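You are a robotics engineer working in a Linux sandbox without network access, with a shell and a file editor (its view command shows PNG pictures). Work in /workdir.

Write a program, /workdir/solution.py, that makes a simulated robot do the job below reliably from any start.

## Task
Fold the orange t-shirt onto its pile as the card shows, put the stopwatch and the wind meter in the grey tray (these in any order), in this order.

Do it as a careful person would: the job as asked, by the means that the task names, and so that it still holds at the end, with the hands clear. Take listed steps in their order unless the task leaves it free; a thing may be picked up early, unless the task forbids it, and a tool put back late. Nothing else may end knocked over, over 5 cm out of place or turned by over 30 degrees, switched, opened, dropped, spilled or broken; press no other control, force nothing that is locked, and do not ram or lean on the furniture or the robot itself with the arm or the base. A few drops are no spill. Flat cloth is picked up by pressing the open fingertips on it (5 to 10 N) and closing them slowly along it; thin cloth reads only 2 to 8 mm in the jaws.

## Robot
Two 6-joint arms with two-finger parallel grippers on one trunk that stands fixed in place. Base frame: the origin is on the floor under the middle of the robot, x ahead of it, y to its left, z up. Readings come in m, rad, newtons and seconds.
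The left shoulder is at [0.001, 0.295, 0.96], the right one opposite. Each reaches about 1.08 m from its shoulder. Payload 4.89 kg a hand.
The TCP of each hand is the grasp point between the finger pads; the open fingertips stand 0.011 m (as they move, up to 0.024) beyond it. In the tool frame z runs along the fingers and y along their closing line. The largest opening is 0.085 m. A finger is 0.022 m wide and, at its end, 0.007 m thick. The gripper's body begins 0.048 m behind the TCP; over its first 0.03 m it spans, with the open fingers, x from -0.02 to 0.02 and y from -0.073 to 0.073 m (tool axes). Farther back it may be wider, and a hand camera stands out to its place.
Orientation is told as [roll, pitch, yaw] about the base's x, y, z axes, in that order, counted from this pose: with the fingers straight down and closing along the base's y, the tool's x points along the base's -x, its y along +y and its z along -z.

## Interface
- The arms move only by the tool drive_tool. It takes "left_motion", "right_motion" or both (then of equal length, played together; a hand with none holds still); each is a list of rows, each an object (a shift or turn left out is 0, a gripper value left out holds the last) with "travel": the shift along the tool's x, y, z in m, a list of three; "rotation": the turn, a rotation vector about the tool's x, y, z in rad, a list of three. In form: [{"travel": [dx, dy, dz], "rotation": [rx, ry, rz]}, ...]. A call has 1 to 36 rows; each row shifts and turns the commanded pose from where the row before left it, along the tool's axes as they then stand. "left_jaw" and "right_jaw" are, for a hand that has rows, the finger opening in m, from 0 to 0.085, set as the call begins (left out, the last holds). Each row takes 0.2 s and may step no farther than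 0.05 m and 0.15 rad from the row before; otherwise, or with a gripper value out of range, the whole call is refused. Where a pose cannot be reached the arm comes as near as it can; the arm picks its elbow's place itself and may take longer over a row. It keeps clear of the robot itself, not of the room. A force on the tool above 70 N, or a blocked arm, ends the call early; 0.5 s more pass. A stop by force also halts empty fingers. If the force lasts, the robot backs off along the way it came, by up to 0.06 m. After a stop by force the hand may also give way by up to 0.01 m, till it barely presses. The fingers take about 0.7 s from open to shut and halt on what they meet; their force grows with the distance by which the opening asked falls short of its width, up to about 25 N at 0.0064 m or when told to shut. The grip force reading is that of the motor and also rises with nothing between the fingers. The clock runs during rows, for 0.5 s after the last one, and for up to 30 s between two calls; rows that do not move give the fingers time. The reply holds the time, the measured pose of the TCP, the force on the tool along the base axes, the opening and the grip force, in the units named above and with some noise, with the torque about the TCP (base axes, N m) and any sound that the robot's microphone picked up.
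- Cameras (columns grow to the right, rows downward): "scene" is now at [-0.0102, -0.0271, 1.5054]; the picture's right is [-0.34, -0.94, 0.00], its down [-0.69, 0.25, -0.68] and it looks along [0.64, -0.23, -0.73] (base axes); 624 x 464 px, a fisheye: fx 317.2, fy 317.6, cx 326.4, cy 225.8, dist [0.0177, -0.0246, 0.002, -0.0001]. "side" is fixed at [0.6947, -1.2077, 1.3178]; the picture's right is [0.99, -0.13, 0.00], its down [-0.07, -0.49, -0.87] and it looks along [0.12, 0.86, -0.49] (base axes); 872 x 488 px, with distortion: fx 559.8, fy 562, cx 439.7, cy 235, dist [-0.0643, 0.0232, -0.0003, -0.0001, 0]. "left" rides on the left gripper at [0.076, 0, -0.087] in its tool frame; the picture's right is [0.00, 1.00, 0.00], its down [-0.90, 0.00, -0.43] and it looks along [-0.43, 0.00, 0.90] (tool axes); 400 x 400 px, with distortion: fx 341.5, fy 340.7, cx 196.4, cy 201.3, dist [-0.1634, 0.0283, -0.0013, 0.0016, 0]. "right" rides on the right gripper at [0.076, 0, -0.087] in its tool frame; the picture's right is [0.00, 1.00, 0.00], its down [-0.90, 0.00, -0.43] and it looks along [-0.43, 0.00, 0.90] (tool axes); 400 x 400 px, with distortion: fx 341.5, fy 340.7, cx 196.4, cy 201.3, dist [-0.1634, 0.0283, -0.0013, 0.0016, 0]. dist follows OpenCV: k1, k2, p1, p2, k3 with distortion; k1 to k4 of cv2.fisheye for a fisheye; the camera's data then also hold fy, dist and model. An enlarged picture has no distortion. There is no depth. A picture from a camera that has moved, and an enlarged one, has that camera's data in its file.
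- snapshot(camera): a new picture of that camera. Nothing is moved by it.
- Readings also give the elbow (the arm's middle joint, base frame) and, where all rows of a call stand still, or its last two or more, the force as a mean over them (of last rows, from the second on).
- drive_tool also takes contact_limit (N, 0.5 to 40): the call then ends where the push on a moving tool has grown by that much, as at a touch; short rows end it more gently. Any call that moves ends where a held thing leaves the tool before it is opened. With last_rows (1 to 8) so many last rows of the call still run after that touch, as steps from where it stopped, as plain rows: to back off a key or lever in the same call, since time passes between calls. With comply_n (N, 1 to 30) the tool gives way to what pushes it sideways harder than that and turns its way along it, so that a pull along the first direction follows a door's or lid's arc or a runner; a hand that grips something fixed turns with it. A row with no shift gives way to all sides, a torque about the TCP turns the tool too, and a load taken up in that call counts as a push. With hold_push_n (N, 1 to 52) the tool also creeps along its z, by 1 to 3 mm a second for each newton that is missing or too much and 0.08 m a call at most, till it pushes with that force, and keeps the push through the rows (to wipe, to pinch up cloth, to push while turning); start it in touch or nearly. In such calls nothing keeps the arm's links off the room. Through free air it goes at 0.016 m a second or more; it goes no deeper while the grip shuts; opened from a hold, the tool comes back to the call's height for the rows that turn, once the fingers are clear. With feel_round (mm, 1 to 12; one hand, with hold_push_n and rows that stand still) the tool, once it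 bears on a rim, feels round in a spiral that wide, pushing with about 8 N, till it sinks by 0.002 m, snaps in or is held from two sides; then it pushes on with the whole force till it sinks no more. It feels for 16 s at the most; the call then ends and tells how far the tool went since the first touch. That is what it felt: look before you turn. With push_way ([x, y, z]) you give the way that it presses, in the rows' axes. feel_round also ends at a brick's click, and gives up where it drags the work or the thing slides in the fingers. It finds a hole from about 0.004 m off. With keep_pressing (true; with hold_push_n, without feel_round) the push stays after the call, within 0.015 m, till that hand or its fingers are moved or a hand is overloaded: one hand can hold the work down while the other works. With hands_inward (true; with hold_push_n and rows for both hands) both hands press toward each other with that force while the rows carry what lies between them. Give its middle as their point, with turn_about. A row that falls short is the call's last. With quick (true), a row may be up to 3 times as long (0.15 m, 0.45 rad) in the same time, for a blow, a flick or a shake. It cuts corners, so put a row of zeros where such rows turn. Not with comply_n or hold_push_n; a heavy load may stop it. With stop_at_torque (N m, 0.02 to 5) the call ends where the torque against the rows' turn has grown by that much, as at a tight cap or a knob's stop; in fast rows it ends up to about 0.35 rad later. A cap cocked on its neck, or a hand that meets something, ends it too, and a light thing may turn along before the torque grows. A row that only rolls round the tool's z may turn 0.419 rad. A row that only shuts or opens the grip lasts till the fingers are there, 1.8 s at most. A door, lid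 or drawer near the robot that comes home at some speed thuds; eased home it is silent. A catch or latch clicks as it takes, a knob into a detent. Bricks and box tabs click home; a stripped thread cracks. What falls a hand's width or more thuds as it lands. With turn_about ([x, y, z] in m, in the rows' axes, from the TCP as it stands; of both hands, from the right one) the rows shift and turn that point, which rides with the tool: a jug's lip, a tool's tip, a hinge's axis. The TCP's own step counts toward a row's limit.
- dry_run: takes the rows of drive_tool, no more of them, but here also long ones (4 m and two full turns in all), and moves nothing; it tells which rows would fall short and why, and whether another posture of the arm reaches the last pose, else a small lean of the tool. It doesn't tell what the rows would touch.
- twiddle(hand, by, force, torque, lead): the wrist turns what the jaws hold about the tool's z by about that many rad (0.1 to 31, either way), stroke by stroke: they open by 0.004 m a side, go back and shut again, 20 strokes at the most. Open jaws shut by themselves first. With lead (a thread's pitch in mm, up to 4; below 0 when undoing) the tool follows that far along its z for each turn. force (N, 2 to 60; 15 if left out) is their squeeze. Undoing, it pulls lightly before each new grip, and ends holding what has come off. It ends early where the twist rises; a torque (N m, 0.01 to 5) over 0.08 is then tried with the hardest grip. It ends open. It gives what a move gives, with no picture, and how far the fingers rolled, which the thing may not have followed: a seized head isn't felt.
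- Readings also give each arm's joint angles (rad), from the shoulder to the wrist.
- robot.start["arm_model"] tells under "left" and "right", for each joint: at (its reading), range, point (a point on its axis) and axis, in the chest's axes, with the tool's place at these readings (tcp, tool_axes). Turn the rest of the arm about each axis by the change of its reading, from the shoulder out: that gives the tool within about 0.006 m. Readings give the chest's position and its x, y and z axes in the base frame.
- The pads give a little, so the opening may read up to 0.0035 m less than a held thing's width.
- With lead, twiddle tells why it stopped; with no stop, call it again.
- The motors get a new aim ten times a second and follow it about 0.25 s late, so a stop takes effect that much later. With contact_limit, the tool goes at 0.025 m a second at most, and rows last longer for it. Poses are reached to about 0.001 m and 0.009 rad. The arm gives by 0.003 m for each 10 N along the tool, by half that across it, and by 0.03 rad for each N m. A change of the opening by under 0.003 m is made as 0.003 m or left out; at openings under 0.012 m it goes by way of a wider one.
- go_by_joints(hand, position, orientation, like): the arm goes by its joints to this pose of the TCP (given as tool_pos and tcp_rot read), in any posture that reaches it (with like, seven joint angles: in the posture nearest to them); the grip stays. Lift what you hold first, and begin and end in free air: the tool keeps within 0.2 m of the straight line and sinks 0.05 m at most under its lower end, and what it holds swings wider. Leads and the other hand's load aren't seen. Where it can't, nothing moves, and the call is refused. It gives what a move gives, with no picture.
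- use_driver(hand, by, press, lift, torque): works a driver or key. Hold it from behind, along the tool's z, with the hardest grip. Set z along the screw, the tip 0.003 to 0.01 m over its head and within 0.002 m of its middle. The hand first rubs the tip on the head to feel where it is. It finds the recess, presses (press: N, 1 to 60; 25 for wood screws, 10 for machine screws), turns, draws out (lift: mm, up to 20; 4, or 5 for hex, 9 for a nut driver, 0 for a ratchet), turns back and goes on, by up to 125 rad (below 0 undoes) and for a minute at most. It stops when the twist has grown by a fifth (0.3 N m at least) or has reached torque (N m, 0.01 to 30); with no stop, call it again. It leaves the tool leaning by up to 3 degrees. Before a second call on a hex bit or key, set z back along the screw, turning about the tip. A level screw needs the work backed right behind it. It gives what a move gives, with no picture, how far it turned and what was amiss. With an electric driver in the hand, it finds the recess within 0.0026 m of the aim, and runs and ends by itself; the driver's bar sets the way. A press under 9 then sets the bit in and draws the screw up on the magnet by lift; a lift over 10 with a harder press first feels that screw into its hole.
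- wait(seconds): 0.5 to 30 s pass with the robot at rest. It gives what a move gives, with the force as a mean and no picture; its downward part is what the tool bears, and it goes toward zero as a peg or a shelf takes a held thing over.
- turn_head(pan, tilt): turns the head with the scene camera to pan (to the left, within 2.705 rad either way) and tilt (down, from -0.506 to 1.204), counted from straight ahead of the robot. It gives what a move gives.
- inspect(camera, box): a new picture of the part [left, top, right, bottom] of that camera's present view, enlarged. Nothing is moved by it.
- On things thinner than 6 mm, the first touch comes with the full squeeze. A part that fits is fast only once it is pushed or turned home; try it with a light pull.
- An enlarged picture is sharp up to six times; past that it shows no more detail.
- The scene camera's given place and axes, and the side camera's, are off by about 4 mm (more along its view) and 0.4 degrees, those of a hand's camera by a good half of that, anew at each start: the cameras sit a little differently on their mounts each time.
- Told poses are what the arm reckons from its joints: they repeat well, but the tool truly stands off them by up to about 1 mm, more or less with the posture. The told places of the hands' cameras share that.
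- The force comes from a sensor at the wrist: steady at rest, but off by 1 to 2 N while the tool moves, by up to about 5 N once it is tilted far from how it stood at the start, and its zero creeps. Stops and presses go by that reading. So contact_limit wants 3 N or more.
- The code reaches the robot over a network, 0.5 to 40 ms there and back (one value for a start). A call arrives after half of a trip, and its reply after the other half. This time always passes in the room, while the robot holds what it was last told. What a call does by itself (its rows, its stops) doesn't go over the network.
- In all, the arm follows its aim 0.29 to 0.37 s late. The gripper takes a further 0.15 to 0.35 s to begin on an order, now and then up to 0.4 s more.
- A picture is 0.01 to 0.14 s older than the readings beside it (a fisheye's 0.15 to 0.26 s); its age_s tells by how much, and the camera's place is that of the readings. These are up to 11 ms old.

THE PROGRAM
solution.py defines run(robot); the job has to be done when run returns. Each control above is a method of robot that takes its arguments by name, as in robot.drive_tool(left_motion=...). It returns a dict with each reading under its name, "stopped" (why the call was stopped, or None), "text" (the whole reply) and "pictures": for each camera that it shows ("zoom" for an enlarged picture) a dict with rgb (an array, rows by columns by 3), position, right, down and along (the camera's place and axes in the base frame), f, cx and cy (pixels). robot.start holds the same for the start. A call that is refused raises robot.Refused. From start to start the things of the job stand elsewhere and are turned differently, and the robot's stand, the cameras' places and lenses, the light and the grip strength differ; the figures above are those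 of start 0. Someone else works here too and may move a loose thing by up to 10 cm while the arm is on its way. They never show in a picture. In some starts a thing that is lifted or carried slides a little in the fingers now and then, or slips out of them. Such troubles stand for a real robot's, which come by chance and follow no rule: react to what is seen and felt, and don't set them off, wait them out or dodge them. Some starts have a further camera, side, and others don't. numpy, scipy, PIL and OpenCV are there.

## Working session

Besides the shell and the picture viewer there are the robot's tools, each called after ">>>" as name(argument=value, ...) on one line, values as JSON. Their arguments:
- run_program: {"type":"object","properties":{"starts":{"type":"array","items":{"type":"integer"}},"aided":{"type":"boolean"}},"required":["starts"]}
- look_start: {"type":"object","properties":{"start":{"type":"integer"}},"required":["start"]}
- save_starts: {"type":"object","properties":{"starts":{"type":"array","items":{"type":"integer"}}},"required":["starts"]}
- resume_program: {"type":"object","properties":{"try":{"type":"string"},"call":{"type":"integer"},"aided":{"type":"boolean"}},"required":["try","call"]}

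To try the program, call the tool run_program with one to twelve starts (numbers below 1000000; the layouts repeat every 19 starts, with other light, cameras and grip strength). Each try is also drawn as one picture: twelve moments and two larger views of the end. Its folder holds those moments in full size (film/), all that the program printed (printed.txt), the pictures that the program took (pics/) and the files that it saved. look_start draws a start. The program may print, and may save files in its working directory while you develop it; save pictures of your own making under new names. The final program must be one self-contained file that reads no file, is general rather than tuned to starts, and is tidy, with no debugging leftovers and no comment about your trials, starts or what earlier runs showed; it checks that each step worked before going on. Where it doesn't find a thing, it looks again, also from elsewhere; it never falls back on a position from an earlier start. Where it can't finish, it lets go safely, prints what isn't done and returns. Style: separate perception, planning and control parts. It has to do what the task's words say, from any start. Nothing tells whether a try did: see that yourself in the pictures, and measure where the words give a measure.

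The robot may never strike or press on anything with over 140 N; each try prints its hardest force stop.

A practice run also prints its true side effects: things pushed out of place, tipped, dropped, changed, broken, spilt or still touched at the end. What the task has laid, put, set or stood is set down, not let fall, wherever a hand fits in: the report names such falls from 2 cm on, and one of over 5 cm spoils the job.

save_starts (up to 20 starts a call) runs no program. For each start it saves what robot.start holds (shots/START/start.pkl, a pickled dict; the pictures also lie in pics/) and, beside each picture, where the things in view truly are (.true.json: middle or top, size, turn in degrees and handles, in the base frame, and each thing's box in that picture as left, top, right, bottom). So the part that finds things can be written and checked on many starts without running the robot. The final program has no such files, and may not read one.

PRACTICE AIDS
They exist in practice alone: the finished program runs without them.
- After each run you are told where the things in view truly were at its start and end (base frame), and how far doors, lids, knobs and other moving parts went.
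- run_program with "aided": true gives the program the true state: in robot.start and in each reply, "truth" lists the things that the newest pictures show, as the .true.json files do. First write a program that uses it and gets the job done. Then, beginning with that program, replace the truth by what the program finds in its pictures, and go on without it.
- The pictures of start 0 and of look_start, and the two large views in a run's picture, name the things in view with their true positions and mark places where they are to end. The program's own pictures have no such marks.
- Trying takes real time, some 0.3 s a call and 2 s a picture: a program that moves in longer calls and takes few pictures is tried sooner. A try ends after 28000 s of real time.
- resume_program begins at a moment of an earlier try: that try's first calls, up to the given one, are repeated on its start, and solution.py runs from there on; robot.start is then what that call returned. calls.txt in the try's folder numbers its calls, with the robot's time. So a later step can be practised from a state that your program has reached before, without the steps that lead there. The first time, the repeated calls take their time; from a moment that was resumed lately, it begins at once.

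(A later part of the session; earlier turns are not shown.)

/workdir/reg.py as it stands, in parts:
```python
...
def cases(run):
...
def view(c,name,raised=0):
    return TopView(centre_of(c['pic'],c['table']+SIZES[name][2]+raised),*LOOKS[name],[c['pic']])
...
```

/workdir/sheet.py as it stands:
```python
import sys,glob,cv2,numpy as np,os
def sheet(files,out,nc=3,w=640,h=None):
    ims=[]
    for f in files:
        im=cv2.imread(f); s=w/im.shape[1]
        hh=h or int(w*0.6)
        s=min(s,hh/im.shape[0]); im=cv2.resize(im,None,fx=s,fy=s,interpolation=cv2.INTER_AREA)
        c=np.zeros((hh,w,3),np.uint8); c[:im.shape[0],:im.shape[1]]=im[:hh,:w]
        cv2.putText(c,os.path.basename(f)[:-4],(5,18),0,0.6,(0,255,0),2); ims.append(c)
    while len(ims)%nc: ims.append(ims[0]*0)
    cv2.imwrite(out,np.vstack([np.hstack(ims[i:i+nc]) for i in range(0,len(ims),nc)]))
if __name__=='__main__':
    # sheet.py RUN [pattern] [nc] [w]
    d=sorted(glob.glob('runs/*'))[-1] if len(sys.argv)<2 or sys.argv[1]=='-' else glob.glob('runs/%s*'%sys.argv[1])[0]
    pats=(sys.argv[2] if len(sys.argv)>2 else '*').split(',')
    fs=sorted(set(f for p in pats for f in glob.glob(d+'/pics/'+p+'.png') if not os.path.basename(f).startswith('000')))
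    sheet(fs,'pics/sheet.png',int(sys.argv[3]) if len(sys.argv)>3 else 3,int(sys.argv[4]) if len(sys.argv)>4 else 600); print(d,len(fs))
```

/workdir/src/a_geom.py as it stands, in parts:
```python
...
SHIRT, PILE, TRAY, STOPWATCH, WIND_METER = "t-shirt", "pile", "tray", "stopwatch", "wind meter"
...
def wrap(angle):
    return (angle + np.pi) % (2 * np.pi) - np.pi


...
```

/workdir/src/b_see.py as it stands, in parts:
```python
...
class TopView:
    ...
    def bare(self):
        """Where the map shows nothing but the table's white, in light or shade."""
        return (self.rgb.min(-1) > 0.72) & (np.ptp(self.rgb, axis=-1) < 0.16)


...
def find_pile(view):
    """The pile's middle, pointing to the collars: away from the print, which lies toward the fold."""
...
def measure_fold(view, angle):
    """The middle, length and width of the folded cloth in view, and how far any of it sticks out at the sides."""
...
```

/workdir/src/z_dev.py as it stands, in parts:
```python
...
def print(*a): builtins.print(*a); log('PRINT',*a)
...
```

View /tmp/s.png

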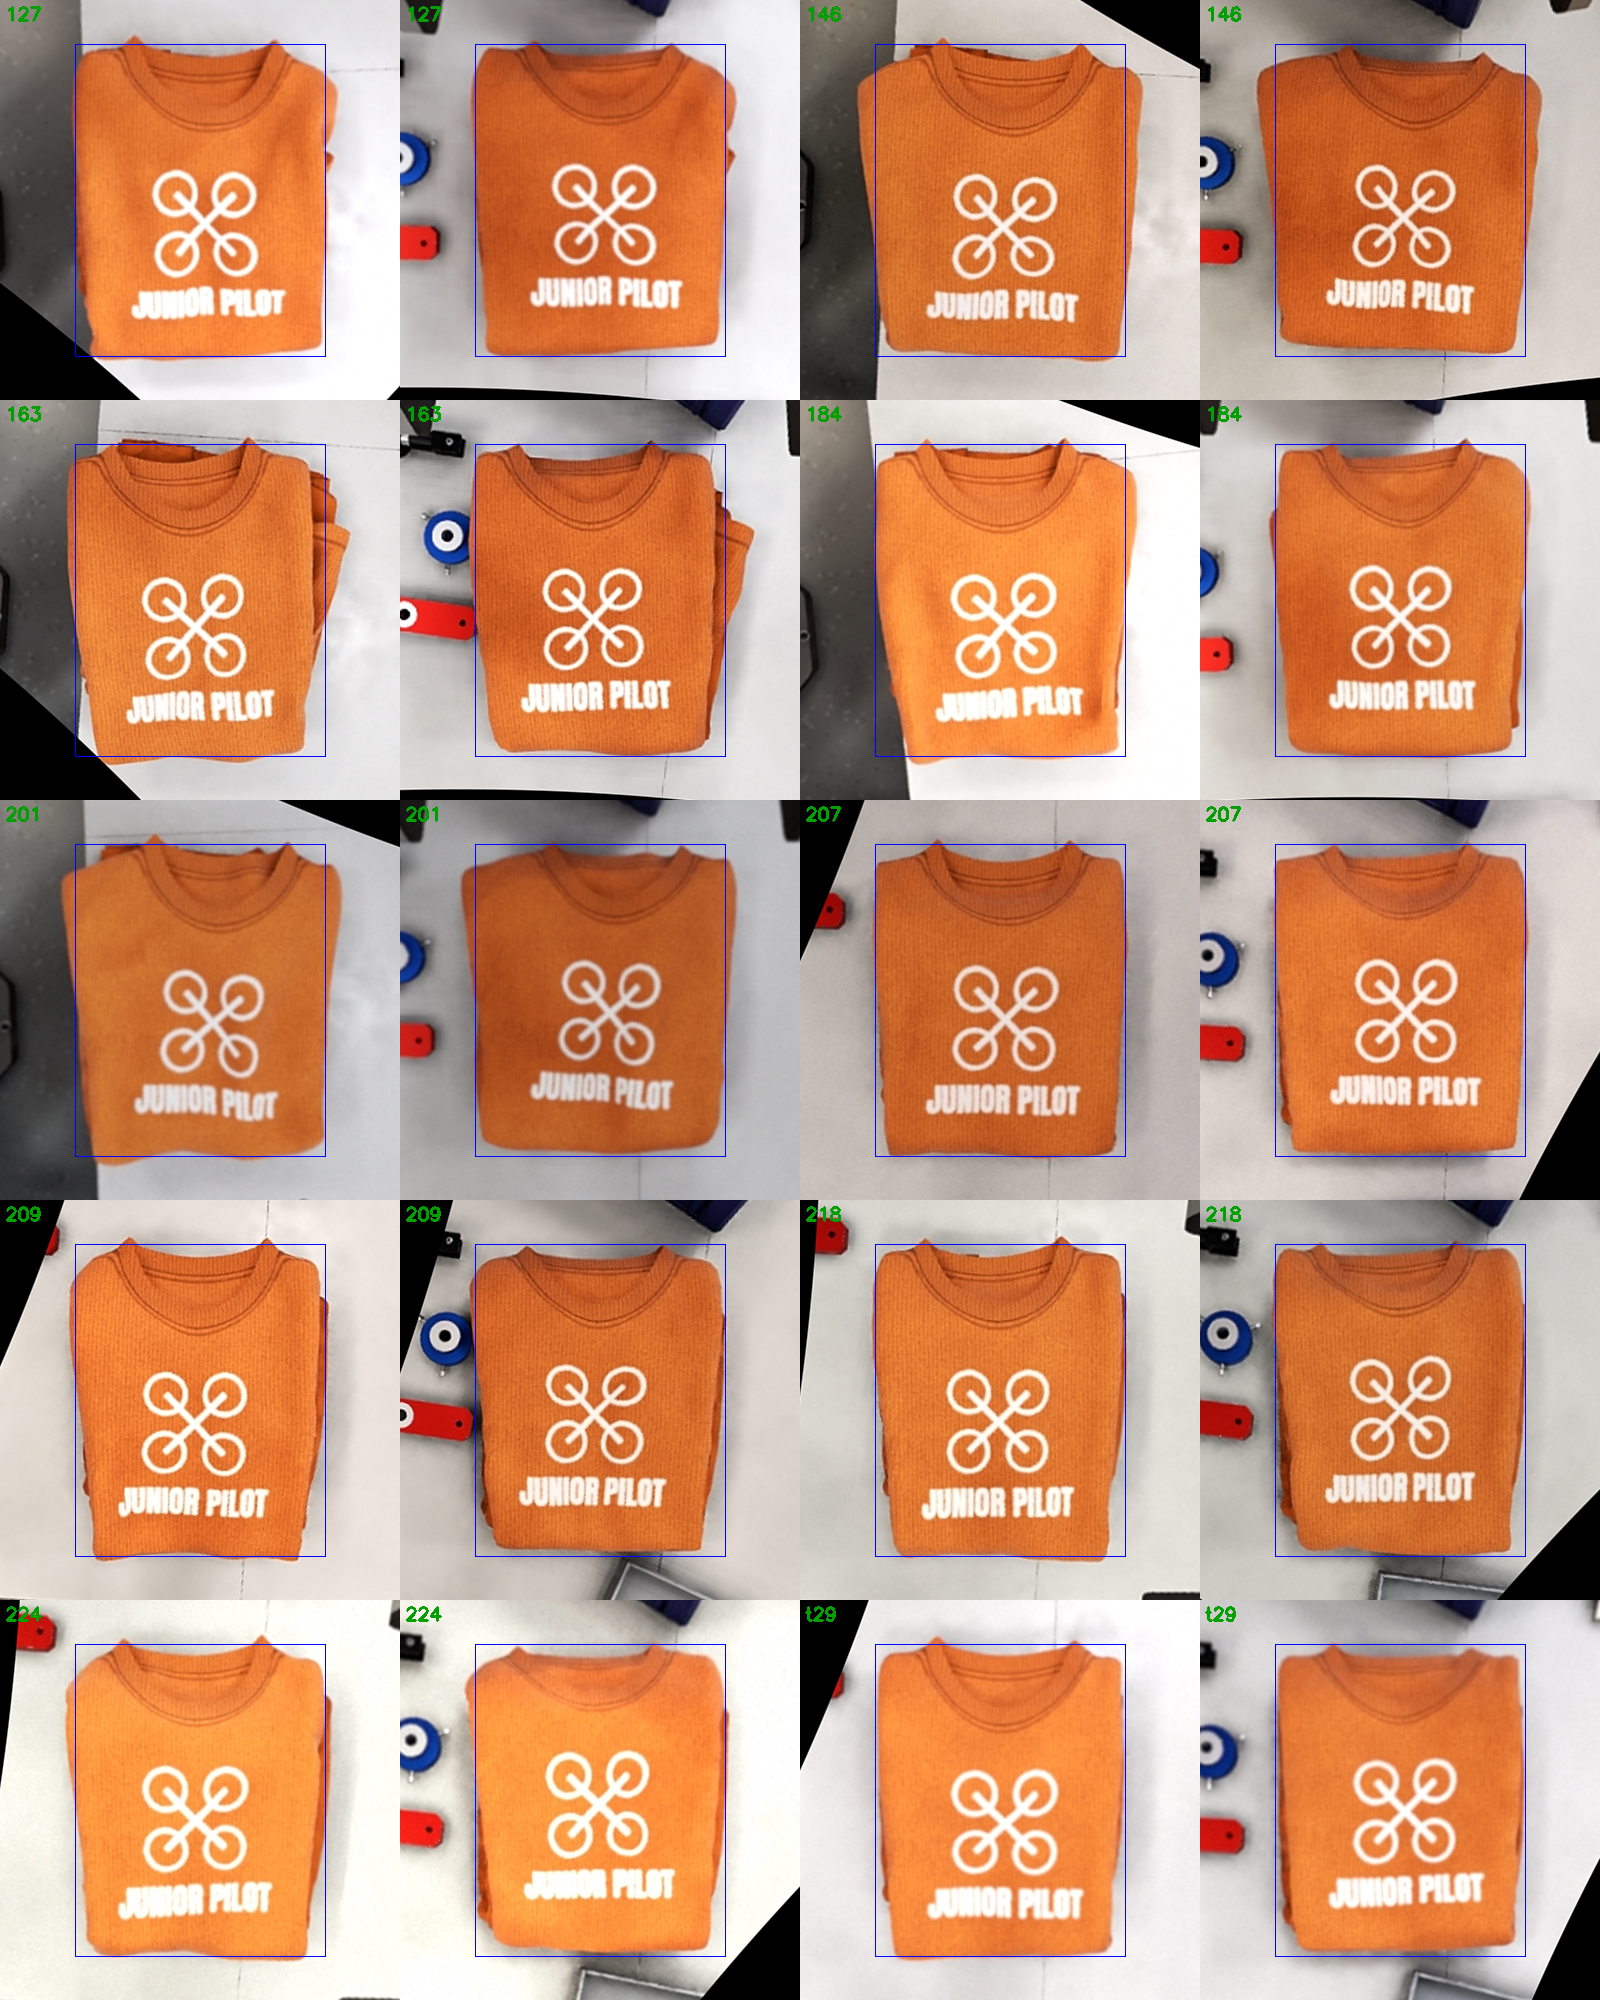

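```bash
cd /workdir && awk '/t=626.3/{p=1} p' runs/040_start224/log.txt | grep -vE "^(travel|feel<pat|pat|plan|release|rise)" | cut -c1-110 | head -60; for k in 209 163 218 224 29 207; do echo == $k; awk '/^FOLD/{n++} n>=3' runs/040_start$k/log.txt | grep -E "^(FOLD|PUSH|FOUND pile|push|feel<push)" | cut -c1-150; done; python3 -c "
from sheet import sheet; import glob
sheet([glob.glob('runs/040_start224/m_%02d_*'%k)[0] for k in (33,34,35,36,37,38,39,41,43,48,49,51)],'/tmp/s.png',4,400,400)"
```

```text
set_jaws<take t=626.3 r=2825 |l [0.717, 0.16, 0.77] F[-0.5, 0.1, 2.6] op 0.0423 g 26 
<genexpr><convey t=628.0 r=2837 |l [0.744, 0.15, 0.807] F[-1.3, 0.0, -0.3] op 0.0423 g 27 
GONE True cells 1723 [0.64 0.8  0.88 0.95] true 0.034 m_50
<genexpr><convey t=629.5 r=2846 |l [0.717, 0.16, 0.807] F[-0.2, -0.1, -1.1] op 0.0423 g 27 
feel<carry t=632.1 r=2850 |l [0.718, 0.159, 0.77] F[-0.8, -0.2, 1.3] op 0.0423 g 26 [('stopped', "stopped in r
feel<carry t=633.2 r=2853 |l [0.717, 0.159, 0.77] F[-0.4, 0.2, 1.8] op 0.0423 g 27 [('stopped', "stopped in ro
set_jaws<release t=634.7 r=2855 |l [0.717, 0.159, 0.77] F[-0.4, -0.2, 1.4] op 0.0455 g 0 
FOUND tray [0.731, 0.334, 82] err [-1.  0.] 0 m_51
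FOUND wind meter [0.714, 0.386, 172] err [-1.  2.] -0 m_52
FOUND wind meter [0.715, 0.386, 171] err [0. 2.] -1 m_53
take<carry t=664.5 r=2898 |l [0.721, 0.159, 0.8] F[-0.2, -0.1, 0.9] op 0.0665 g 0 
feel<take t=666.6 r=2901 |l [0.72, 0.159, 0.769] F[-0.7, 0.3, 1.4] op 0.0665 g 0 
set_jaws<take t=672.5 r=2911 |l [0.72, 0.159, 0.769] F[-0.6, -0.1, 0.4] op 0.0423 g 27 
<genexpr><convey t=674.2 r=2917 |l [0.74, 0.136, 0.807] F[-1.1, 0.2, -1.1] op 0.0423 g 27 
GONE True cells 1706 [0.6  0.8  0.87 0.96] true 0.032 m_54
<genexpr><convey t=675.9 r=2924 |l [0.721, 0.159, 0.808] F[-0.3, -0.2, -0.8] op 0.0423 g 27 
feel<carry t=678.4 r=2929 |l [0.721, 0.159, 0.769] F[0.0, -0.4, 1.4] op 0.0423 g 27 [('stopped', "stopped in r
feel<carry t=679.5 r=2931 |l [0.721, 0.159, 0.769] F[-0.4, 0.0, 0.9] op 0.0423 g 26 [('stopped', "stopped in r
set_jaws<release t=680.8 r=2932 |l [0.721, 0.159, 0.769] F[-0.6, 0.2, 1.1] op 0.0455 g 0 
FOUND tray [0.732, 0.334, 82] err [ 0. -1.] 0 m_55
FOUND wind meter [0.715, 0.385, 171] err [-1.  1.] -1 m_56
FOUND wind meter [0.716, 0.386, 171] err [0. 2.] -1 m_57
take<carry t=709.5 r=2972 |l [0.721, 0.159, 0.799] F[-0.5, 0.0, 1.0] op 0.0665 g 0 
feel<take t=711.6 r=2974 |l [0.722, 0.157, 0.768] F[-0.5, -0.3, 1.2] op 0.0665 g 0 
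set_jaws<take t=717.5 r=2983 |l [0.721, 0.157, 0.769] F[0.0, 0.0, 0.7] op 0.0423 g 27 
<genexpr><convey t=719.2 r=2989 |l [0.742, 0.136, 0.808] F[-0.4, 0.6, -1.0] op 0.0423 g 27 
INHAND -0.0098 true -0.0013 m_58
lower<carry t=720.4 r=2994 |l [0.732, 0.138, 0.808] F[-0.3, 0.0, -1.3] op 0.0423 g 27 
feel<lower t=723.0 r=2999 |l [0.733, 0.138, 0.769] F[-0.3, 0.3, 0.5] op 0.0423 g 27 [('stopped', "stopped in r
feel<lower t=724.1 r=3001 |l [0.732, 0.137, 0.769] F[-0.1, 0.4, 0.8] op 0.0423 g 27 [('stopped', "stopped in r
set_jaws<release t=725.6 r=3002 |l [0.732, 0.137, 0.769] F[-0.4, 0.2, 1.2] op 0.0455 g 0 
FOUND tray [0.742, 0.313, 82] err [-1.  0.] 0 m_59
FOUND wind meter [0.726, 0.364, 171] err [-1.  0.] -1 m_60
FOUND wind meter [0.727, 0.365, 171] err [0. 2.] -1 m_61
take<carry t=753.7 r=3044 |l [0.733, 0.136, 0.799] F[-0.3, -0.3, 0.9] op 0.0665 g 0 
feel<take t=755.8 r=3046 |l [0.732, 0.137, 0.769] F[-0.5, 0.2, 1.0] op 0.0665 g 0 
set_jaws<take t=761.7 r=3056 |l [0.732, 0.137, 0.769] F[-0.8, 0.4, -0.3] op 0.0423 g 27 
<genexpr><convey t=763.4 r=3064 |l [0.751, 0.114, 0.807] F[-0.8, 0.3, -1.0] op 0.0423 g 27 
GONE True cells 1706 [0.6  0.79 0.87 0.95] true 0.030 m_62
<genexpr><convey t=765.0 r=3075 |l [0.732, 0.137, 0.808] F[-0.2, -0.3, -1.2] op 0.0423 g 27 
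feel<carry t=767.5 r=3081 |l [0.732, 0.137, 0.769] F[-0.8, 0.0, 2.1] op 0.0423 g 27 [('stopped', "stopped in r
feel<carry t=768.6 r=3084 |l [0.732, 0.137, 0.769] F[-1.0, 0.1, 2.3] op 0.0423 g 27 [('stopped', "stopped in r
set_jaws<release t=769.9 r=3087 |l [0.733, 0.137, 0.769] F[-0.5, 0.1, 0.9] op 0.0455 g 0 
FOUND tray [0.742, 0.312, 82] err [-1.  0.] 0 m_63
FOUND wind meter [0.727, 0.363, 171] err [-1.  1.] -1 m_64
FOUND wind meter [0.728, 0.364, 171] err [0. 2.] -1 m_65
take<carry t=801.0 r=3139 |l [0.734, 0.135, 0.799] F[-0.4, -0.3, 1.0] op 0.0665 g 0 
feel<take t=803.0 r=3141 |l [0.733, 0.136, 0.768] F[-0.3, -0.1, 1.3] op 0.0665 g 0 
set_jaws<take t=808.9 r=3152 |l [0.733, 0.136, 0.769] F[0.4, -0.3, 2.3] op 0.0423 g 26 
<genexpr><convey t=810.6 r=3163 |l [0.752, 0.114, 0.807] F[-0.7, -0.1, -1.1] op 0.0423 g 27 
INHAND -0.0101 true -0.0017 m_66
lower<carry t=811.8 r=3177 |l [0.742, 0.115, 0.807] F[-0.4, -0.2, -1.3] op 0.0423 g 27 
feel<lower t=814.4 r=3182 |l [0.742, 0.116, 0.768] F[-0.9, -0.2, 0.6] op 0.0423 g 27 [('stopped', "stopped in 
feel<lower t=815.5 r=3184 |l [0.742, 0.116, 0.768] F[-0.8, 0.5, 2.5] op 0.0423 g 27 [('stopped', "stopped in r
set_jaws<release t=817.0 r=3186 |l [0.742, 0.116, 0.769] F[-0.5, -0.1, 0.7] op 0.0455 g 0 
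FOUND tray [0.752, 0.291, 82] err [0. 0.] 0 m_67
FOUND wind meter [0.737, 0.342, 171] err [-1.  0.] -1 m_68
FOUND wind meter [0.738, 0.343, 171] err [0. 2.] -1 m_69
take<carry t=847.9 r=3229 |l [0.742, 0.114, 0.799] F[-0.3, -0.1, 0.8] op 0.0665 g 0 
feel<take t=849.8 r=3230 |l [0.743, 0.114, 0.768] F[-0.3, 0.0, 1.4] op 0.0665 g 0 
== 209
FOLD  [0.784, 0.411, 4] L 0.252 W 0.193 out 0.007 m_19
PUSH  wall 0.0 off 0.000 to [0.963, 0.408, 0] slack 0.066
feel<push t=281.1 r=1716 |l [0.63, 0.178, 0.758] F[0.5, -0.6, -0.1] op 0.0852 g 0 
push<push_pile t=285.9 r=1775 |l [0.726, 0.178, 0.756] F[0.5, -0.1, -0.1] op 0.0852 g 0 [('stopped', "stopped in row 8 (left hand): the force on the t
FOUND pile [0.861, 0.419, 7] err [7. 3.] 3 top [0.855, 0.416, 4] low [0.864, 0.422, 1] m_20
FOUND pile [0.856, 0.418, 7] err [2. 3.] 3 top [0.855, 0.416, 4] low [0.864, 0.422, 1] m_21
PUSH  wall 0.0 off 0.023 to [0.962, 0.412, 0] slack 0.066
feel<push t=302.1 r=1810 |l [0.699, 0.192, 0.758] F[0.3, -0.2, 0.2] op 0.0852 g 0 
push<push_pile t=308.0 r=1892 |l [0.831, 0.204, 0.757] F[-1.1, -0.5, 0.2] op 0.0852 g 0 
push<push_pile t=309.4 r=1904 |l [0.806, 0.205, 0.851] F[0.3, -0.4, -0.9] op 0.0852 g 0 
FOUND pile [0.958, 0.43, 9] err [3. 3.] 3 top [0.955, 0.428, 6] low [0.964, 0.437, 4] m_22
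PUSH  wall 1.6 off 0.085 to [0.957, 0.44, 6] slack -0.000
feel<push t=320.8 r=1924 |l [0.94, 0.053, 0.758] F[0.3, -0.1, -0.6] op 0.0852 g 0 
push<push_pile t=323.8 r=1960 |l [0.93, 0.088, 0.757] F[-0.1, -0.2, -0.4] op 0.0852 g 0 
push<push_pile t=325.2 r=1964 |l [0.932, 0.065, 0.85] F[-0.2, -0.5, -0.4] op 0.0852 g 0 
FOUND pile [0.955, 0.447, 9] err [4. 3.] 4 top [0.951, 0.444, 5] low [0.962, 0.448, 3] m_23
PUSH  wall -1.6 off 0.085 to [0.958, 0.415, 2] slack -0.005
FOUND pile [0.955, 0.447, 9] err [5. 3.] 4 top [0.951, 0.444, 5] low [0.962, 0.448, 3] m_26
FOUND pile [0.956, 0.446, 8] err [5. 3.] 3 top [0.951, 0.444, 5] low [0.962, 0.448, 3] m_27
== 163
FOLD  [0.691, 0.207, 94] L 0.256 W 0.204 out 0.016 m_29
PUSH  wall 0.0 off 0.085 to [0.794, 0.409, 38] slack -0.000
feel<push t=402.1 r=1810 |l [0.502, 0.409, 0.755] F[0.6, -0.1, 1.3] op 0.0851 g 0 
push<push_pile t=415.1 r=2022 |l [0.304, 0.635, 0.757] F[0.1, -1.4, 0.7] op 0.0851 g 0 
push<push_pile t=416.6 r=2032 |l [0.3, 0.609, 0.85] F[-0.2, -0.4, 0.5] op 0.0851 g 0 
FOUND pile [0.784, 0.419, 54] err [-4.  3.] 3 top [0.785, 0.414, 51] low [0.782, 0.421, 50] m_30
PUSH  wall -1.6 off 0.085 to [0.89, 0.221, 3] slack 0.065
feel<push t=430.2 r=2051 |l [0.199, 0.786, 0.756] F[0.3, -0.3, 1.7] op 0.0851 g 0 
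push<push_pile t=443.6 r=2256 |l [0.506, 0.814, 0.756] F[-1.0, 0.4, 1.6] op 0.0851 g 0 
push<push_pile t=445.1 r=2261 |l [0.488, 0.828, 0.85] F[0.1, -0.3, 1.1] op 0.0851 g 0 
FOUND pile [0.884, 0.217, 3] err [ 7. -1.] 1 top [0.88, 0.223, 2] low [0.887, 0.227, 0] m_31
PUSH  wall 1.6 off 0.003 to [0.878, 0.403, 1] slack 0.066
feel<push t=460.9 r=2280 |l [0.669, 0.59, 0.755] F[0.1, 0.1, 1.2] op 0.0851 g 0 
push<push_pile t=470.0 r=2395 |l [0.514, 0.732, 0.758] F[1.4, -0.9, 1.8] op 0.0851 g 0 
push<push_pile t=471.5 r=2404 |l [0.53, 0.714, 0.85] F[-0.2, -0.1, 0.5] op 0.0851 g 0 
FOUND pile [0.873, 0.399, 8] err [1. 5.] 3 top [0.869, 0.397, 5] low [0.877, 0.402, 4] m_32
PUSH  wall 0.0 off 0.030 to [0.966, 0.404, 1] slack 0.013
feel<push t=485.1 r=2419 |l [0.306, 0.702, 0.755] F[-0.2, -0.2, 1.4] op 0.0851 g 0 
push<push_pile t=490.7 r=2493 |l [0.374, 0.803, 0.757] F[-0.8, -2.3, 2.9] op 0.0851 g 1 
push<push_pile t=492.2 r=2499 |l [0.358, 0.786, 0.849] F[0.0, -0.5, 0.7] op 0.0851 g 0 
FOUND pile [0.967, 0.423, 11] err [2. 7.] 3 top [0.961, 0.419, 8] low [0.969, 0.426, 6] m_33
PUSH  wall 1.6 off 0.085 to [0.965, 0.433, 8] slack 0.066
feel<push t=505.8 r=2518 |l [0.572, 0.776, 0.757] F[-0.2, 0.2, 1.7] op 0.0851 g 0 
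push<push_pile t=508.8 r=2543 |l [0.54, 0.792, 0.757] F[3.2, -0.8, 4.8] op 0.0851 g 1 
push<push_pile t=510.3 r=2547 |l [0.557, 0.778, 0.848] F[0.1, 0.1, 0.4] op 0.0851 g 0 
FOUND pile [0.964, 0.432, 10] err [1. 8.] 3 top [0.958, 0.426, 7] low [0.967, 0.433, 5] m_34
PUSH  wall 1.6 off 0.085 to [0.963, 0.441, 7] slack 0.066
feel<push t=522.2 r=2563 |l [0.562, 0.778, 0.756] F[0.0, -0.5, 1.2] op 0.0851 g 0 
push<push_pile t=525.3 r=2590 |l [0.531, 0.796, 0.758] F[3.4, -1.1, 4.8] op 0.0851 g 1 
push<push_pile t=526.8 r=2595 |l [0.549, 0.782, 0.849] F[-0.3, 0.2, 0.5] op 0.0851 g 0 
FOUND pile [0.962, 0.439, 9] err [1. 8.] 3 top [0.956, 0.434, 6] low [0.964, 0.44, 4] m_35
PUSH  wall -1.6 off 0.085 to [0.965, 0.411, 3] slack 0.066
FOUND pile [0.962, 0.439, 9] err [1. 8.] 3 top [0.956, 0.434, 6] low [0.964, 0.44, 4] m_38
FOUND pile [0.96, 0.439, 8] err [-1.  6.] 2 top [0.956, 0.434, 6] low [0.964, 0.44, 4] m_39
== 218
FOLD  [0.782, 0.405, 3] L 0.254 W 0.193 out 0.006 m_19
PUSH  wall 0.0 off 0.001 to [0.961, 0.409, 1] slack 0.066
feel<push t=285.7 r=1736 |l [0.631, 0.171, 0.756] F[1.0, -0.3, 0.5] op 0.0853 g 0 
push<push_pile t=291.9 r=1821 |l [0.76, 0.175, 0.756] F[0.9, 0.4, -0.2] op 0.0853 g 0 [('stopped', "stopped in row 10 (left hand): the force on the to
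FOUND pile [0.878, 0.412, 6] err [-10.   1.] 2 top [0.888, 0.41, 4] low [0.896, 0.416, 1] m_20
FOUND pile [0.883, 0.412, 5] err [-5.  2.] 1 top [0.888, 0.41, 4] low [0.896, 0.416, 1] m_21
PUSH  wall 0.0 off 0.024 to [0.961, 0.409, 1] slack 0.066
feel<push t=308.4 r=1862 |l [0.727, 0.191, 0.756] F[0.5, -0.3, 0.5] op 0.0853 g 0 
push<push_pile t=313.2 r=1926 |l [0.829, 0.201, 0.757] F[-1.7, 0.0, 2.8] op 0.0853 g 0 
push<push_pile t=314.7 r=1940 |l [0.806, 0.2, 0.851] F[0.6, 0.2, -0.3] op 0.0853 g 0 
FOUND pile [0.951, 0.424, 8] err [-3.  2.] 1 top [0.954, 0.422, 7] low [0.963, 0.431, 4] m_22
FOUND pile [0.951, 0.424, 8] err [-3.  2.] 1 top [0.954, 0.422, 7] low [0.963, 0.431, 4] m_25
FOUND pile [0.948, 0.427, 8] err [-6.  4.] 1 top [0.954, 0.422, 7] low [0.963, 0.431, 4] m_26
== 224
FOLD  [0.781, 0.408, 5] L 0.253 W 0.199 out 0.008 m_19
PUSH  wall 0.0 off 0.001 to [0.959, 0.408, 1] slack 0.066
feel<push t=285.6 r=1800 |l [0.631, 0.177, 0.757] F[-0.4, 0.9, -0.6] op 0.0849 g 0 
push<push_pile t=294.3 r=1932 |l [0.83, 0.18, 0.755] F[-1.9, 0.6, -0.9] op 0.0851 g 0 
push<push_pile t=295.8 r=1938 |l [0.805, 0.18, 0.85] F[-0.4, 0.7, -1.4] op 0.0849 g 0 
FOUND pile [0.952, 0.418, 7] err [1. 4.] 2 top [0.951, 0.414, 4] low [0.96, 0.421, 1] m_20
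FOUND pile [0.951, 0.417, 7] err [0. 4.] 2 top [0.951, 0.414, 4] low [0.96, 0.421, 1] m_23
FOUND pile [0.95, 0.42, 7] err [-1.  6.] 2 top [0.951, 0.414, 4] low [0.96, 0.421, 1] m_24
== 29
FOLD  [0.814, 0.404, 2] L 0.251 W 0.191 out 0.003 m_19
PUSH  wall 0.0 off 0.000 to [0.957, 0.406, 1] slack 0.066
feel<push t=282.3 r=1414 |l [0.666, 0.124, 0.758] F[-0.4, -0.4, 0.7] op 0.0848 g 0 
push<push_pile t=289.5 r=1580 |l [0.829, 0.127, 0.755] F[-1.4, -0.2, 1.0] op 0.0848 g 1 
push<push_pile t=290.9 r=1585 |l [0.805, 0.126, 0.851] F[0.0, -0.1, 0.0] op 0.0848 g 0 
FOUND pile [0.946, 0.412, 4] err [0. 1.] -0 top [0.946, 0.412, 4] low [0.956, 0.418, 1] m_20
FOUND pile [0.946, 0.413, 3] err [-0.  1.] -1 top [0.946, 0.412, 4] low [0.956, 0.418, 1] m_23
FOUND pile [0.945, 0.413, 4] err [-1.  1.] -0 top [0.946, 0.412, 4] low [0.956, 0.418, 1] m_24
== 207
FOLD  [0.844, 0.412, 1] L 0.249 W 0.195 out 0.004 m_19
PUSH  wall 0.0 off -0.003 to [0.966, 0.409, 1] slack 0.066
feel<push t=300.1 r=1632 |l [0.685, 0.08, 0.756] F[-0.3, -0.2, -0.5] op 0.0848 g 0 
push<push_pile t=306.1 r=1708 |l [0.811, 0.076, 0.756] F[0.0, 0.1, -1.3] op 0.0848 g 0 [('stopped', "stopped in row 10 (left hand): the force on the t
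FOUND pile [0.942, 0.416, 3] err [-1.  1.] 0 top [0.943, 0.414, 3] low [0.951, 0.42, 1] m_20
PUSH  wall 0.0 off 0.045 to [0.965, 0.413, 1] slack 0.066
feel<push t=318.8 r=1730 |l [0.778, 0.12, 0.756] F[-0.2, 0.2, -0.1] op 0.0848 g 0 
push<push_pile t=321.4 r=1750 |l [0.829, 0.127, 0.757] F[-1.2, -0.6, -1.1] op 0.0848 g 0 
push<push_pile t=322.8 r=1759 |l [0.804, 0.125, 0.85] F[0.1, -0.2, -1.4] op 0.0848 g 0 
FOUND pile [0.961, 0.417, 3] err [-1.  2.] 0 top [0.961, 0.415, 3] low [0.97, 0.422, 1] m_21
FOUND pile [0.961, 0.417, 3] err [-0.  2.] 0 top [0.961, 0.415, 3] low [0.97, 0.422, 1] m_24
FOUND pile [0.959, 0.418, 4] err [-2.  3.] 0 top [0.961, 0.415, 3] low [0.97, 0.422, 1] m_25
```

View /tmp/s.png

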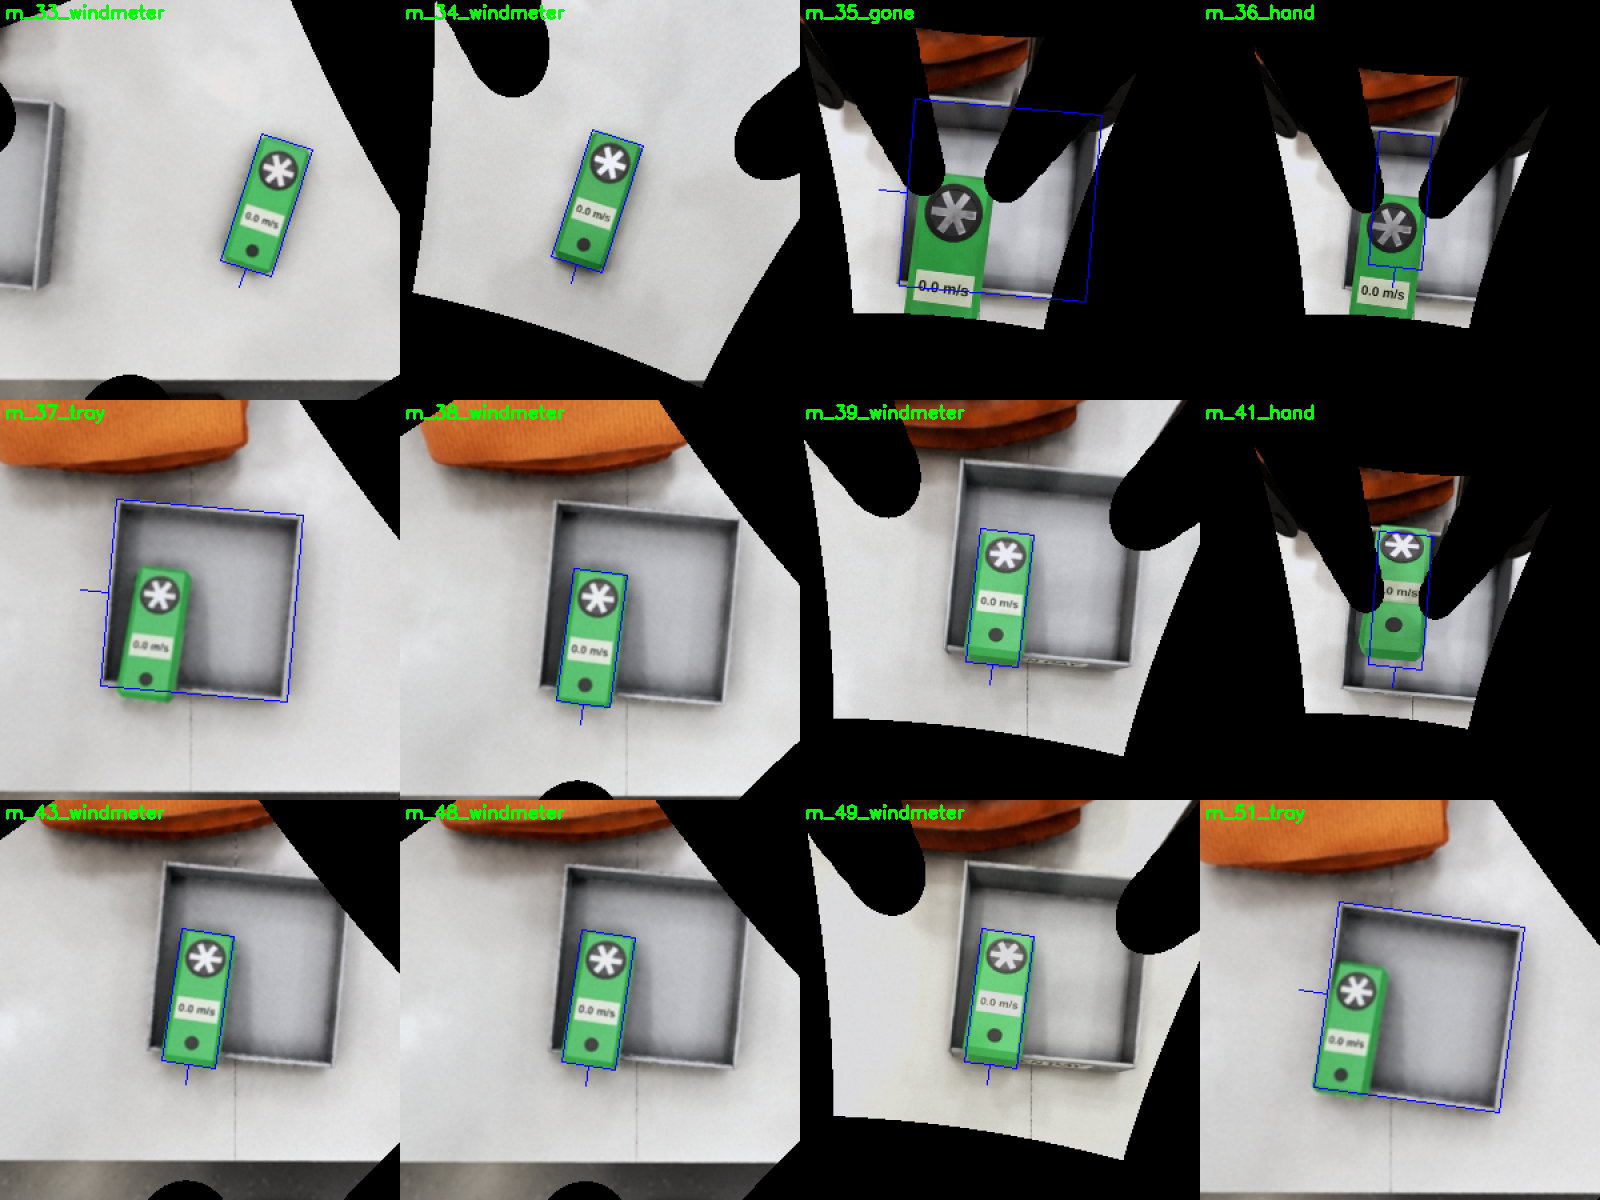

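```bash
cd /workdir && export OMP_NUM_THREADS=1 OPENBLAS_NUM_THREADS=1; python3 /tmp/r6.py runs/040_* 2>&1 | cut -c1-150; for b in 036 038 039 040; do echo $b $(cat runs/${b}_*/log.txt | grep -c "^PUSH") $(cat runs/${b}_*/log.txt | grep "^push<" | grep -c stopped); done; grep "^push<" runs/040_start209/log.txt | head -1; cat runs/03[4-9]_*/log.txt runs/040_*/log.txt | grep "^set_jaws<take" | grep -oE "op 0\.[0-9]{3}" | sort | uniq -c; cat runs/03[4-9]_*/log.txt runs/040_*/log.txt | grep INHAND | awk '{printf "%d/%d ", $2*1000, $4*1000}'; cat exp/head.py exp/e18.py
```

```text
040_start127  D -1 w 186 slopes  -0.2   0.2 bis   0.0 hemline  -0.0 mid [-1.  0.  0.] hem  -22 neck   -5 sleeves   18 div  -18  hemgap 89
040_start146  D -1 w 188 slopes  -0.7   0.7 bis   0.0 hemline   0.5 mid [-1.  0. -0.] hem   -4 neck    2 sleeves   12 div   -6  hemgap 57
040_start163  D -1 w 175 slopes  -1.2   1.1 bis  -0.1 hemline   1.5 mid [-3.  1. -2.] hem   -4 neck   33 sleeves   18 div  -37  hemgap 120
040_start184  D -1 w 178 slopes  -0.3   0.3 bis  -0.0 hemline  -0.3 mid [-1.  0. -1.] hem  -14 neck    0 sleeves    1 div  -14  hemgap 53
040_start201  D -1 w 184 slopes  -0.6   0.6 bis  -0.0 hemline  -0.7 mid [-1.  1. -1.] hem    4 neck  -17 sleeves    8 div   20  hemgap 63
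040_start207  N  1 w 183 slopes  -0.5   0.5 bis   0.0 hemline  -1.4 mid [ 3. -1.  2.] hem   14 neck   -2 sleeves  -30 div   16  hemgap 44
040_start209  N -1 w 170 slopes  -0.4   0.5 bis   0.0 hemline   3.0 mid [-3.  1. -0.] hem   15 neck   10 sleeves   11 div    5  hemgap 72
040_start218  N -1 w 172 slopes  -0.5   0.5 bis   0.0 hemline   0.8 mid [-2.  0.  0.] hem   16 neck   12 sleeves   29 div    4  hemgap 49
040_start224  N -1 w 173 slopes   0.0   0.0 bis   0.0 hemline   2.2 mid [-2. -0. -0.] hem   16 neck   14 sleeves   22 div    2  hemgap 61
040_start29   N -1 w 170 slopes  -0.6   0.7 bis   0.1 hemline   2.5 mid [-6.  2. -2.] hem    2 neck   -4 sleeves   40 div    6  hemgap 51
0 4 bis [89.62843399  1.27749622] 0.7879072701563772 hem [0.41818639 3.7416485 ] 0.24271557313858963
1 5 bis [259.48177477  -9.85286503] 0.3917021092200227 hem [-19.04980706  -6.91872443] -0.8063530674269409
036 26 1
038 33 4
039 26 2
040 33 3
push<push_pile t=285.9 r=1775 |l [0.726, 0.178, 0.756] F[0.5, -0.1, -0.1] op 0.0852 g 0 [('stopped', "stopped in row 8 (left hand): the force on the tool changed by as much as was asked; the commanded pose now lies on the row's line")]
      8 op 0.000
    113 op 0.002
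     18 op 0.003
     29 op 0.039
     85 op 0.040
      1 op 0.041
      9 op 0.042
      1 op 0.052
     39 op 0.053
     57 op 0.054
      2 op 0.056
      4 op 0.057
2/0 0/0 0/0 0/0 0/0 1/0 2/0 -4/0 0/0 1/0 0/0 -1/0 0/0 0/0 2/0 1/0 -2/0 0/0 -4/0 2/0 0/0 -5/0 -3/0 0/-2 1/-1 0/1 1/1 -1/-1 0/0 0/-1 -2/-1 -2/-2 0/0 2/3 2/3 -4/-1 -1/-5 -2/-5 -3/-7 -3/-7 0/0 -1/-1 -4/-5 1/0 -1/0 0/1 -2/-1 0/1 0/0 -2/-1 -2/1 -2/2 0/1 0/0 -1/0 -2/0 -3/-1 0/0 -1/0 0/0 0/0 -1/-1 -1/0 -2/0 0/0 -1/-1 -1/0 0/0 -2/0 0/0 -1/0 -3/0 0/0 -1/-1 1/0 0/0 0/0 0/0 -1/0 -2/-1 0/0 -1/-1 -1/0 0/0 -1/0 0/0 0/0 -1/-1 -1/0 -2/0 -2/0 -5/-2 0/0 0/-1 0/0 -2/-2 -1/0 0/0 -2/0 -2/-1 0/0 -1/-1 0/0 0/-1 0/1 -2/0 -1/-1 0/0 -2/0 0/0 0/0 -3/0 -1/0 0/-1 0/-1 0/-1 0/0 -1/-1 -1/1 -1/-2 29/57 -5/-2 -4/-1 -9/-1 -10/-1 -8/-1 -10/-3 0/0 1/0 
_AM={'left': {'at': [0.39078, 0.26529, 0.0, 1.55264, 1.81846, 1.57132, 0.38991], 'range': [[-2.96706, 2.96706], [-1.65806, 1.95477], [0.0, 0.0], [0.03491, 2.86234], [-1.15192, 4.76475], [-2.96706, 2.96706], [-3.05433, 3.05433]], 'point': [[0.06, 0.42, 0.0], [0.0074, 0.2924, 0.0], [0.0074, 0.2924, 0.0], [0.1604, 0.3711, 0.4101], [0.5118, 0.2263, 0.3142], [0.4635, 0.1089, 0.3142], [0.556, 0.0708, 0.2142]], 'axis': [[0.0, 0.0, -1.0], [0.3809, 0.9246, 0.0], [0.0, 0.0, 0.0], [0.3809, 0.9246, 0.0], [-0.3809, -0.9246, 0.0], [0.9246, -0.3809, 0.0004], [-0.0005, -0.0003, 1.0]], 'slides': [False, False, False, False, False, False, False], 'tcp': [0.556, 0.0709, 0.0722], 'tool_axes': [[-1.0, 0.0008, -0.0005], [0.0008, 1.0, 0.0003], [0.0005, 0.0003, -1.0]]}, 'right': {'at': [-0.48642, -0.09442, 0.0, 2.05792, 1.96454, 1.57149, -0.48712], 'range': [[-2.96706, 2.96706], [-1.65806, 1.95477], [0.0, 0.0], [0.03491, 2.86234], [-1.15192, 4.76475], [-2.96706, 2.96706], [-3.05433, 3.05433]], 'point': [[0.06, -0.42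, 0.0], [0.1245, -0.298, 0.0], [0.1245, -0.298, 0.0], [0.0279, -0.3951, 0.4231], [0.348, -0.5644, 0.2731], [0.4074, -0.4521, 0.2731], [0.4958, -0.4989, 0.1732]], 'axis': [[0.0, 0.0, 1.0], [0.4674, 0.884, 0.0], [0.0, 0.0, 0.0], [0.4674, 0.884, 0.0], [-0.4674, -0.884, 0.0], [-0.884, 0.4674, -0.001], [0.0005, -0.001, -1.0]], 'slides': [False, False, False, False, False, False, False], 'tcp': [0.4959, -0.4991, 0.0311], 'tool_axes': [[-1.0, -0.0008, -0.0005], [-0.0008, 1.0, -0.001], [0.0005, -0.001, -1.0]]}}
_i=Hands.__init__
def init(self,robot):
    robot.start['arm_model']=_AM
    _i(self,robot); self.table=0.74
Hands.__init__=init
def stereo(job,tag,hand='left'):
    H,E=job.hands,job.eyes; pile=job.at[PILE]; pics=[]
    top=pile.at(0,0,0.06); arm=H.arms[hand]
    _,pose=view_pose(arm,arm.solve(*H.pose(hand)),top,0.33,pile.angle+np.radians([0,90,180,270]))
    H.travel({hand:shifted(pose,-0.04*pose[1][:,1])})
    for d in (-0.04,0,0.04):
        H.follow({hand:[shifted(pose,d*pose[1][:,1])]},rest=2); pics.append(E.snapshot(hand))
    pickle.dump((pics,pile.origin,pile.angle),open('st_%s.pkl'%tag,'wb')); t=_T.get('cloth'); log('STEREO',tag,t and round(t['top_z']-0.781,3))

_AM={'left': {'at': [0.39078, 0.26529, 0.0, 1.55264, 1.81846, 1.57132, 0.38991], 'range': [[-2.96706, 2.96706], [-1.65806, 1.95477], [0.0, 0.0], [0.03491, 2.86234], [-1.15192, 4.76475], [-2.96706, 2.96706], [-3.05433, 3.05433]], 'point': [[0.06, 0.42, 0.0], [0.0074, 0.2924, 0.0], [0.0074, 0.2924, 0.0], [0.1604, 0.3711, 0.4101], [0.5118, 0.2263, 0.3142], [0.4635, 0.1089, 0.3142], [0.556, 0.0708, 0.2142]], 'axis': [[0.0, 0.0, -1.0], [0.3809, 0.9246, 0.0], [0.0, 0.0, 0.0], [0.3809, 0.9246, 0.0], [-0.3809, -0.9246, 0.0], [0.9246, -0.3809, 0.0004], [-0.0005, -0.0003, 1.0]], 'slides': [False, False, False, False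, False, False, False], 'tcp': [0.556, 0.0709, 0.0722], 'tool_axes': [[-1.0, 0.0008, -0.0005], [0.0008, 1.0, 0.0003], [0.0005, 0.0003, -1.0]]}, 'right': {'at': [-0.48642, -0.09442, 0.0, 2.05792, 1.96454, 1.57149, -0.48712], 'range': [[-2.96706, 2.96706], [-1.65806, 1.95477], [0.0, 0.0], [0.03491, 2.86234], [-1.15192, 4.76475], [-2.96706, 2.96706], [-3.05433, 3.05433]], 'point': [[0.06, -0.42, 0.0], [0.1245, -0.298, 0.0], [0.1245, -0.298, 0.0], [0.0279, -0.3951, 0.4231], [0.348, -0.5644, 0.2731], [0.4074, -0.4521, 0.2731], [0.4958, -0.4989, 0.1732]], 'axis': [[0.0, 0.0, 1.0], [0.4674, 0.884, 0.0], [0.0, 0.0, 0.0], [0.4674, 0.884, 0.0], [-0.4674, -0.884, 0.0], [-0.884, 0.4674, -0.001], [0.0005, -0.001, -1.0]], 'slides': [False, False, False, False, False, False, False], 'tcp': [0.4959, -0.4991, 0.0311], 'tool_axes': [[-1.0, -0.0008, -0.0005], [-0.0008, 1.0, -0.001], [0.0005, -0.001, -1.0]]}}
_i=Hands.__init__
def init(self,robot):
    robot.start['arm_model']=_AM
    _i(self,robot); self.table=0.74
Hands.__init__=init
def stereo(job,tag,hand='left'):
    H,E=job.hands,job.eyes; pile=job.at[PILE]; pics=[]
    top=pile.at(0,0,0.06); arm=H.arms[hand]
    _,pose=view_pose(arm,arm.solve(*H.pose(hand)),top,0.33,pile.angle+np.radians([0,90,180,270]))
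    H.travel({hand:shifted(pose,-0.04*pose[1][:,1])})
    for d in (-0.04,0,0.04):
        H.follow({hand:[shifted(pose,d*pose[1][:,1])]},rest=2); pics.append(E.snapshot(hand))
    pickle.dump((pics,pile.origin,pile.angle),open('st_%s.pkl'%tag,'wb')); t=_T.get('cloth'); log('STEREO',tag,t and round(t['top_z']-0.781,3))

U=Frame([0.0924, -0.0916, 0.74],0.7854); _U.append(U)
def do(self):
    H,E=self.hands,self.eyes
    E.mounts['left']+=[-0.0011,0.0025]
    self.at={PILE:U.moved(0.694,0.225,np.radians(85)),TRAY:U.moved(0.693,0.789),WIND_METER:U.moved(0.818,0.933,1.55),STOPWATCH:U.moved(0.715,0.936)}
    self.packet=0.017
    stereo(self,'laid')
    E.survey(); self.free(())
    view=E.map; u,v=np.moveaxis(U.local(view.points),-1,0)
    self.table_top|=(u>0.6)&(u<1.08)&(v>-0.2)&(v<0.52)
    p=Hands.push; n=[0]
    def push(s,hand,plan):
        p(s,hand,plan); n[0]+=1
    Hands.push=push
    see=Job.see
    def see2(s,name,hand=None):
        r=see(s,name,hand)
        if n[0]==1: stereo(s,'push1')
        return r
    Job.see=see2
    self.push_pile(U.moved(0.965,0.404,0))
    stereo(self,'home')
    pile=self.at[PILE]
    H.pat('left',plan_pressing(self.arms,'left',[pile.moved(-0.09,left) for left in (0.055,-0.055)]))
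    self.see(PILE,'left'); stereo(self,'patted')
Job.do=do
```

```bash
cd /workdir && export OMP_NUM_THREADS=1 OPENBLAS_NUM_THREADS=1; mkdir -p old/b040; cp src/*.py old/b040/; cat > /tmp/r8.py <<'E'
import os,sys; os.chdir('/workdir'); exec(open('reg.py').read())
old={}; exec(open('old/pre_taper/a_geom.py').read()+open('old/pre_taper/b_see.py').read(),old)
R=[]
for run in sys.argv[1:]:
    if not os.path.exists(run+'/pics.pkl'): continue
    pics,cs=cases(run); n=0; bare=None; row=[]
    if sum(c['line'].startswith('FOLD') for c in cs)!=3: continue
    for c in cs:
        if c['line'].startswith('FOLD'):
            n+=1
            if n==3: skew=np.degrees(wrap(measure_fold(view(c,PILE,0.017),bare.angle)[0].angle-bare.angle))
        m=re.match(r'FOUND pile .*err \[ *(\S+) +(\S+) *\] (\S+)',c['line'])
        if not m: continue
        v=view(c,PILE,0.017*(n>=3)); b=find_pile(v); a=old['find_pile'](v)
        if n<3: bare=b; continue
        e=float(m[3]); d=np.degrees(wrap(b.angle-a.angle))
        row.append((skew,)+((e,e-d) if '040' in run else (e+d,e)))
    R+=row[:-2] or row[:1]
R=np.array(R); print(len(R),'old %.1f+-%.1f'%(R[:,2].mean(),R[:,2].std()))
for k in(0,0.5,0.7,1): r=R[:,1]-k*R[:,0]; print(k,'%.1f+-%.1f max %.1f'%(r.mean(),r.std(),abs(r).max()))
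E
python3 /tmp/r8.py runs/038_* runs/039_* runs/040_*; cat ed.py; grep -n "slide\|plan_pressing\|def take\|def lower" mock4.py | head
```

```text
92 old -1.6+-3.0
0 -0.8+-2.9 max 7.4
0.5 -1.9+-1.9 max 6.4
0.7 -2.4+-1.7 max 6.0
1 -3.1+-1.8 max 6.6
class F:
    def __init__(s,n): s.n='/workdir/src/'+n+'.py'; s.s=open(s.n).read()
    def sub(s,old,new):
        assert s.s.count(old)==1,(s.s.count(old),old); s.s=s.s.replace(old,new); return s
    def span(s,a,b,new):
        i=s.s.index(a); j=s.s.index(b,i) if b else len(s.s); s.s=s.s[:i]+new+s.s[j:]; return s
    def save(s): open(s.n,'w').write(s.s)
```

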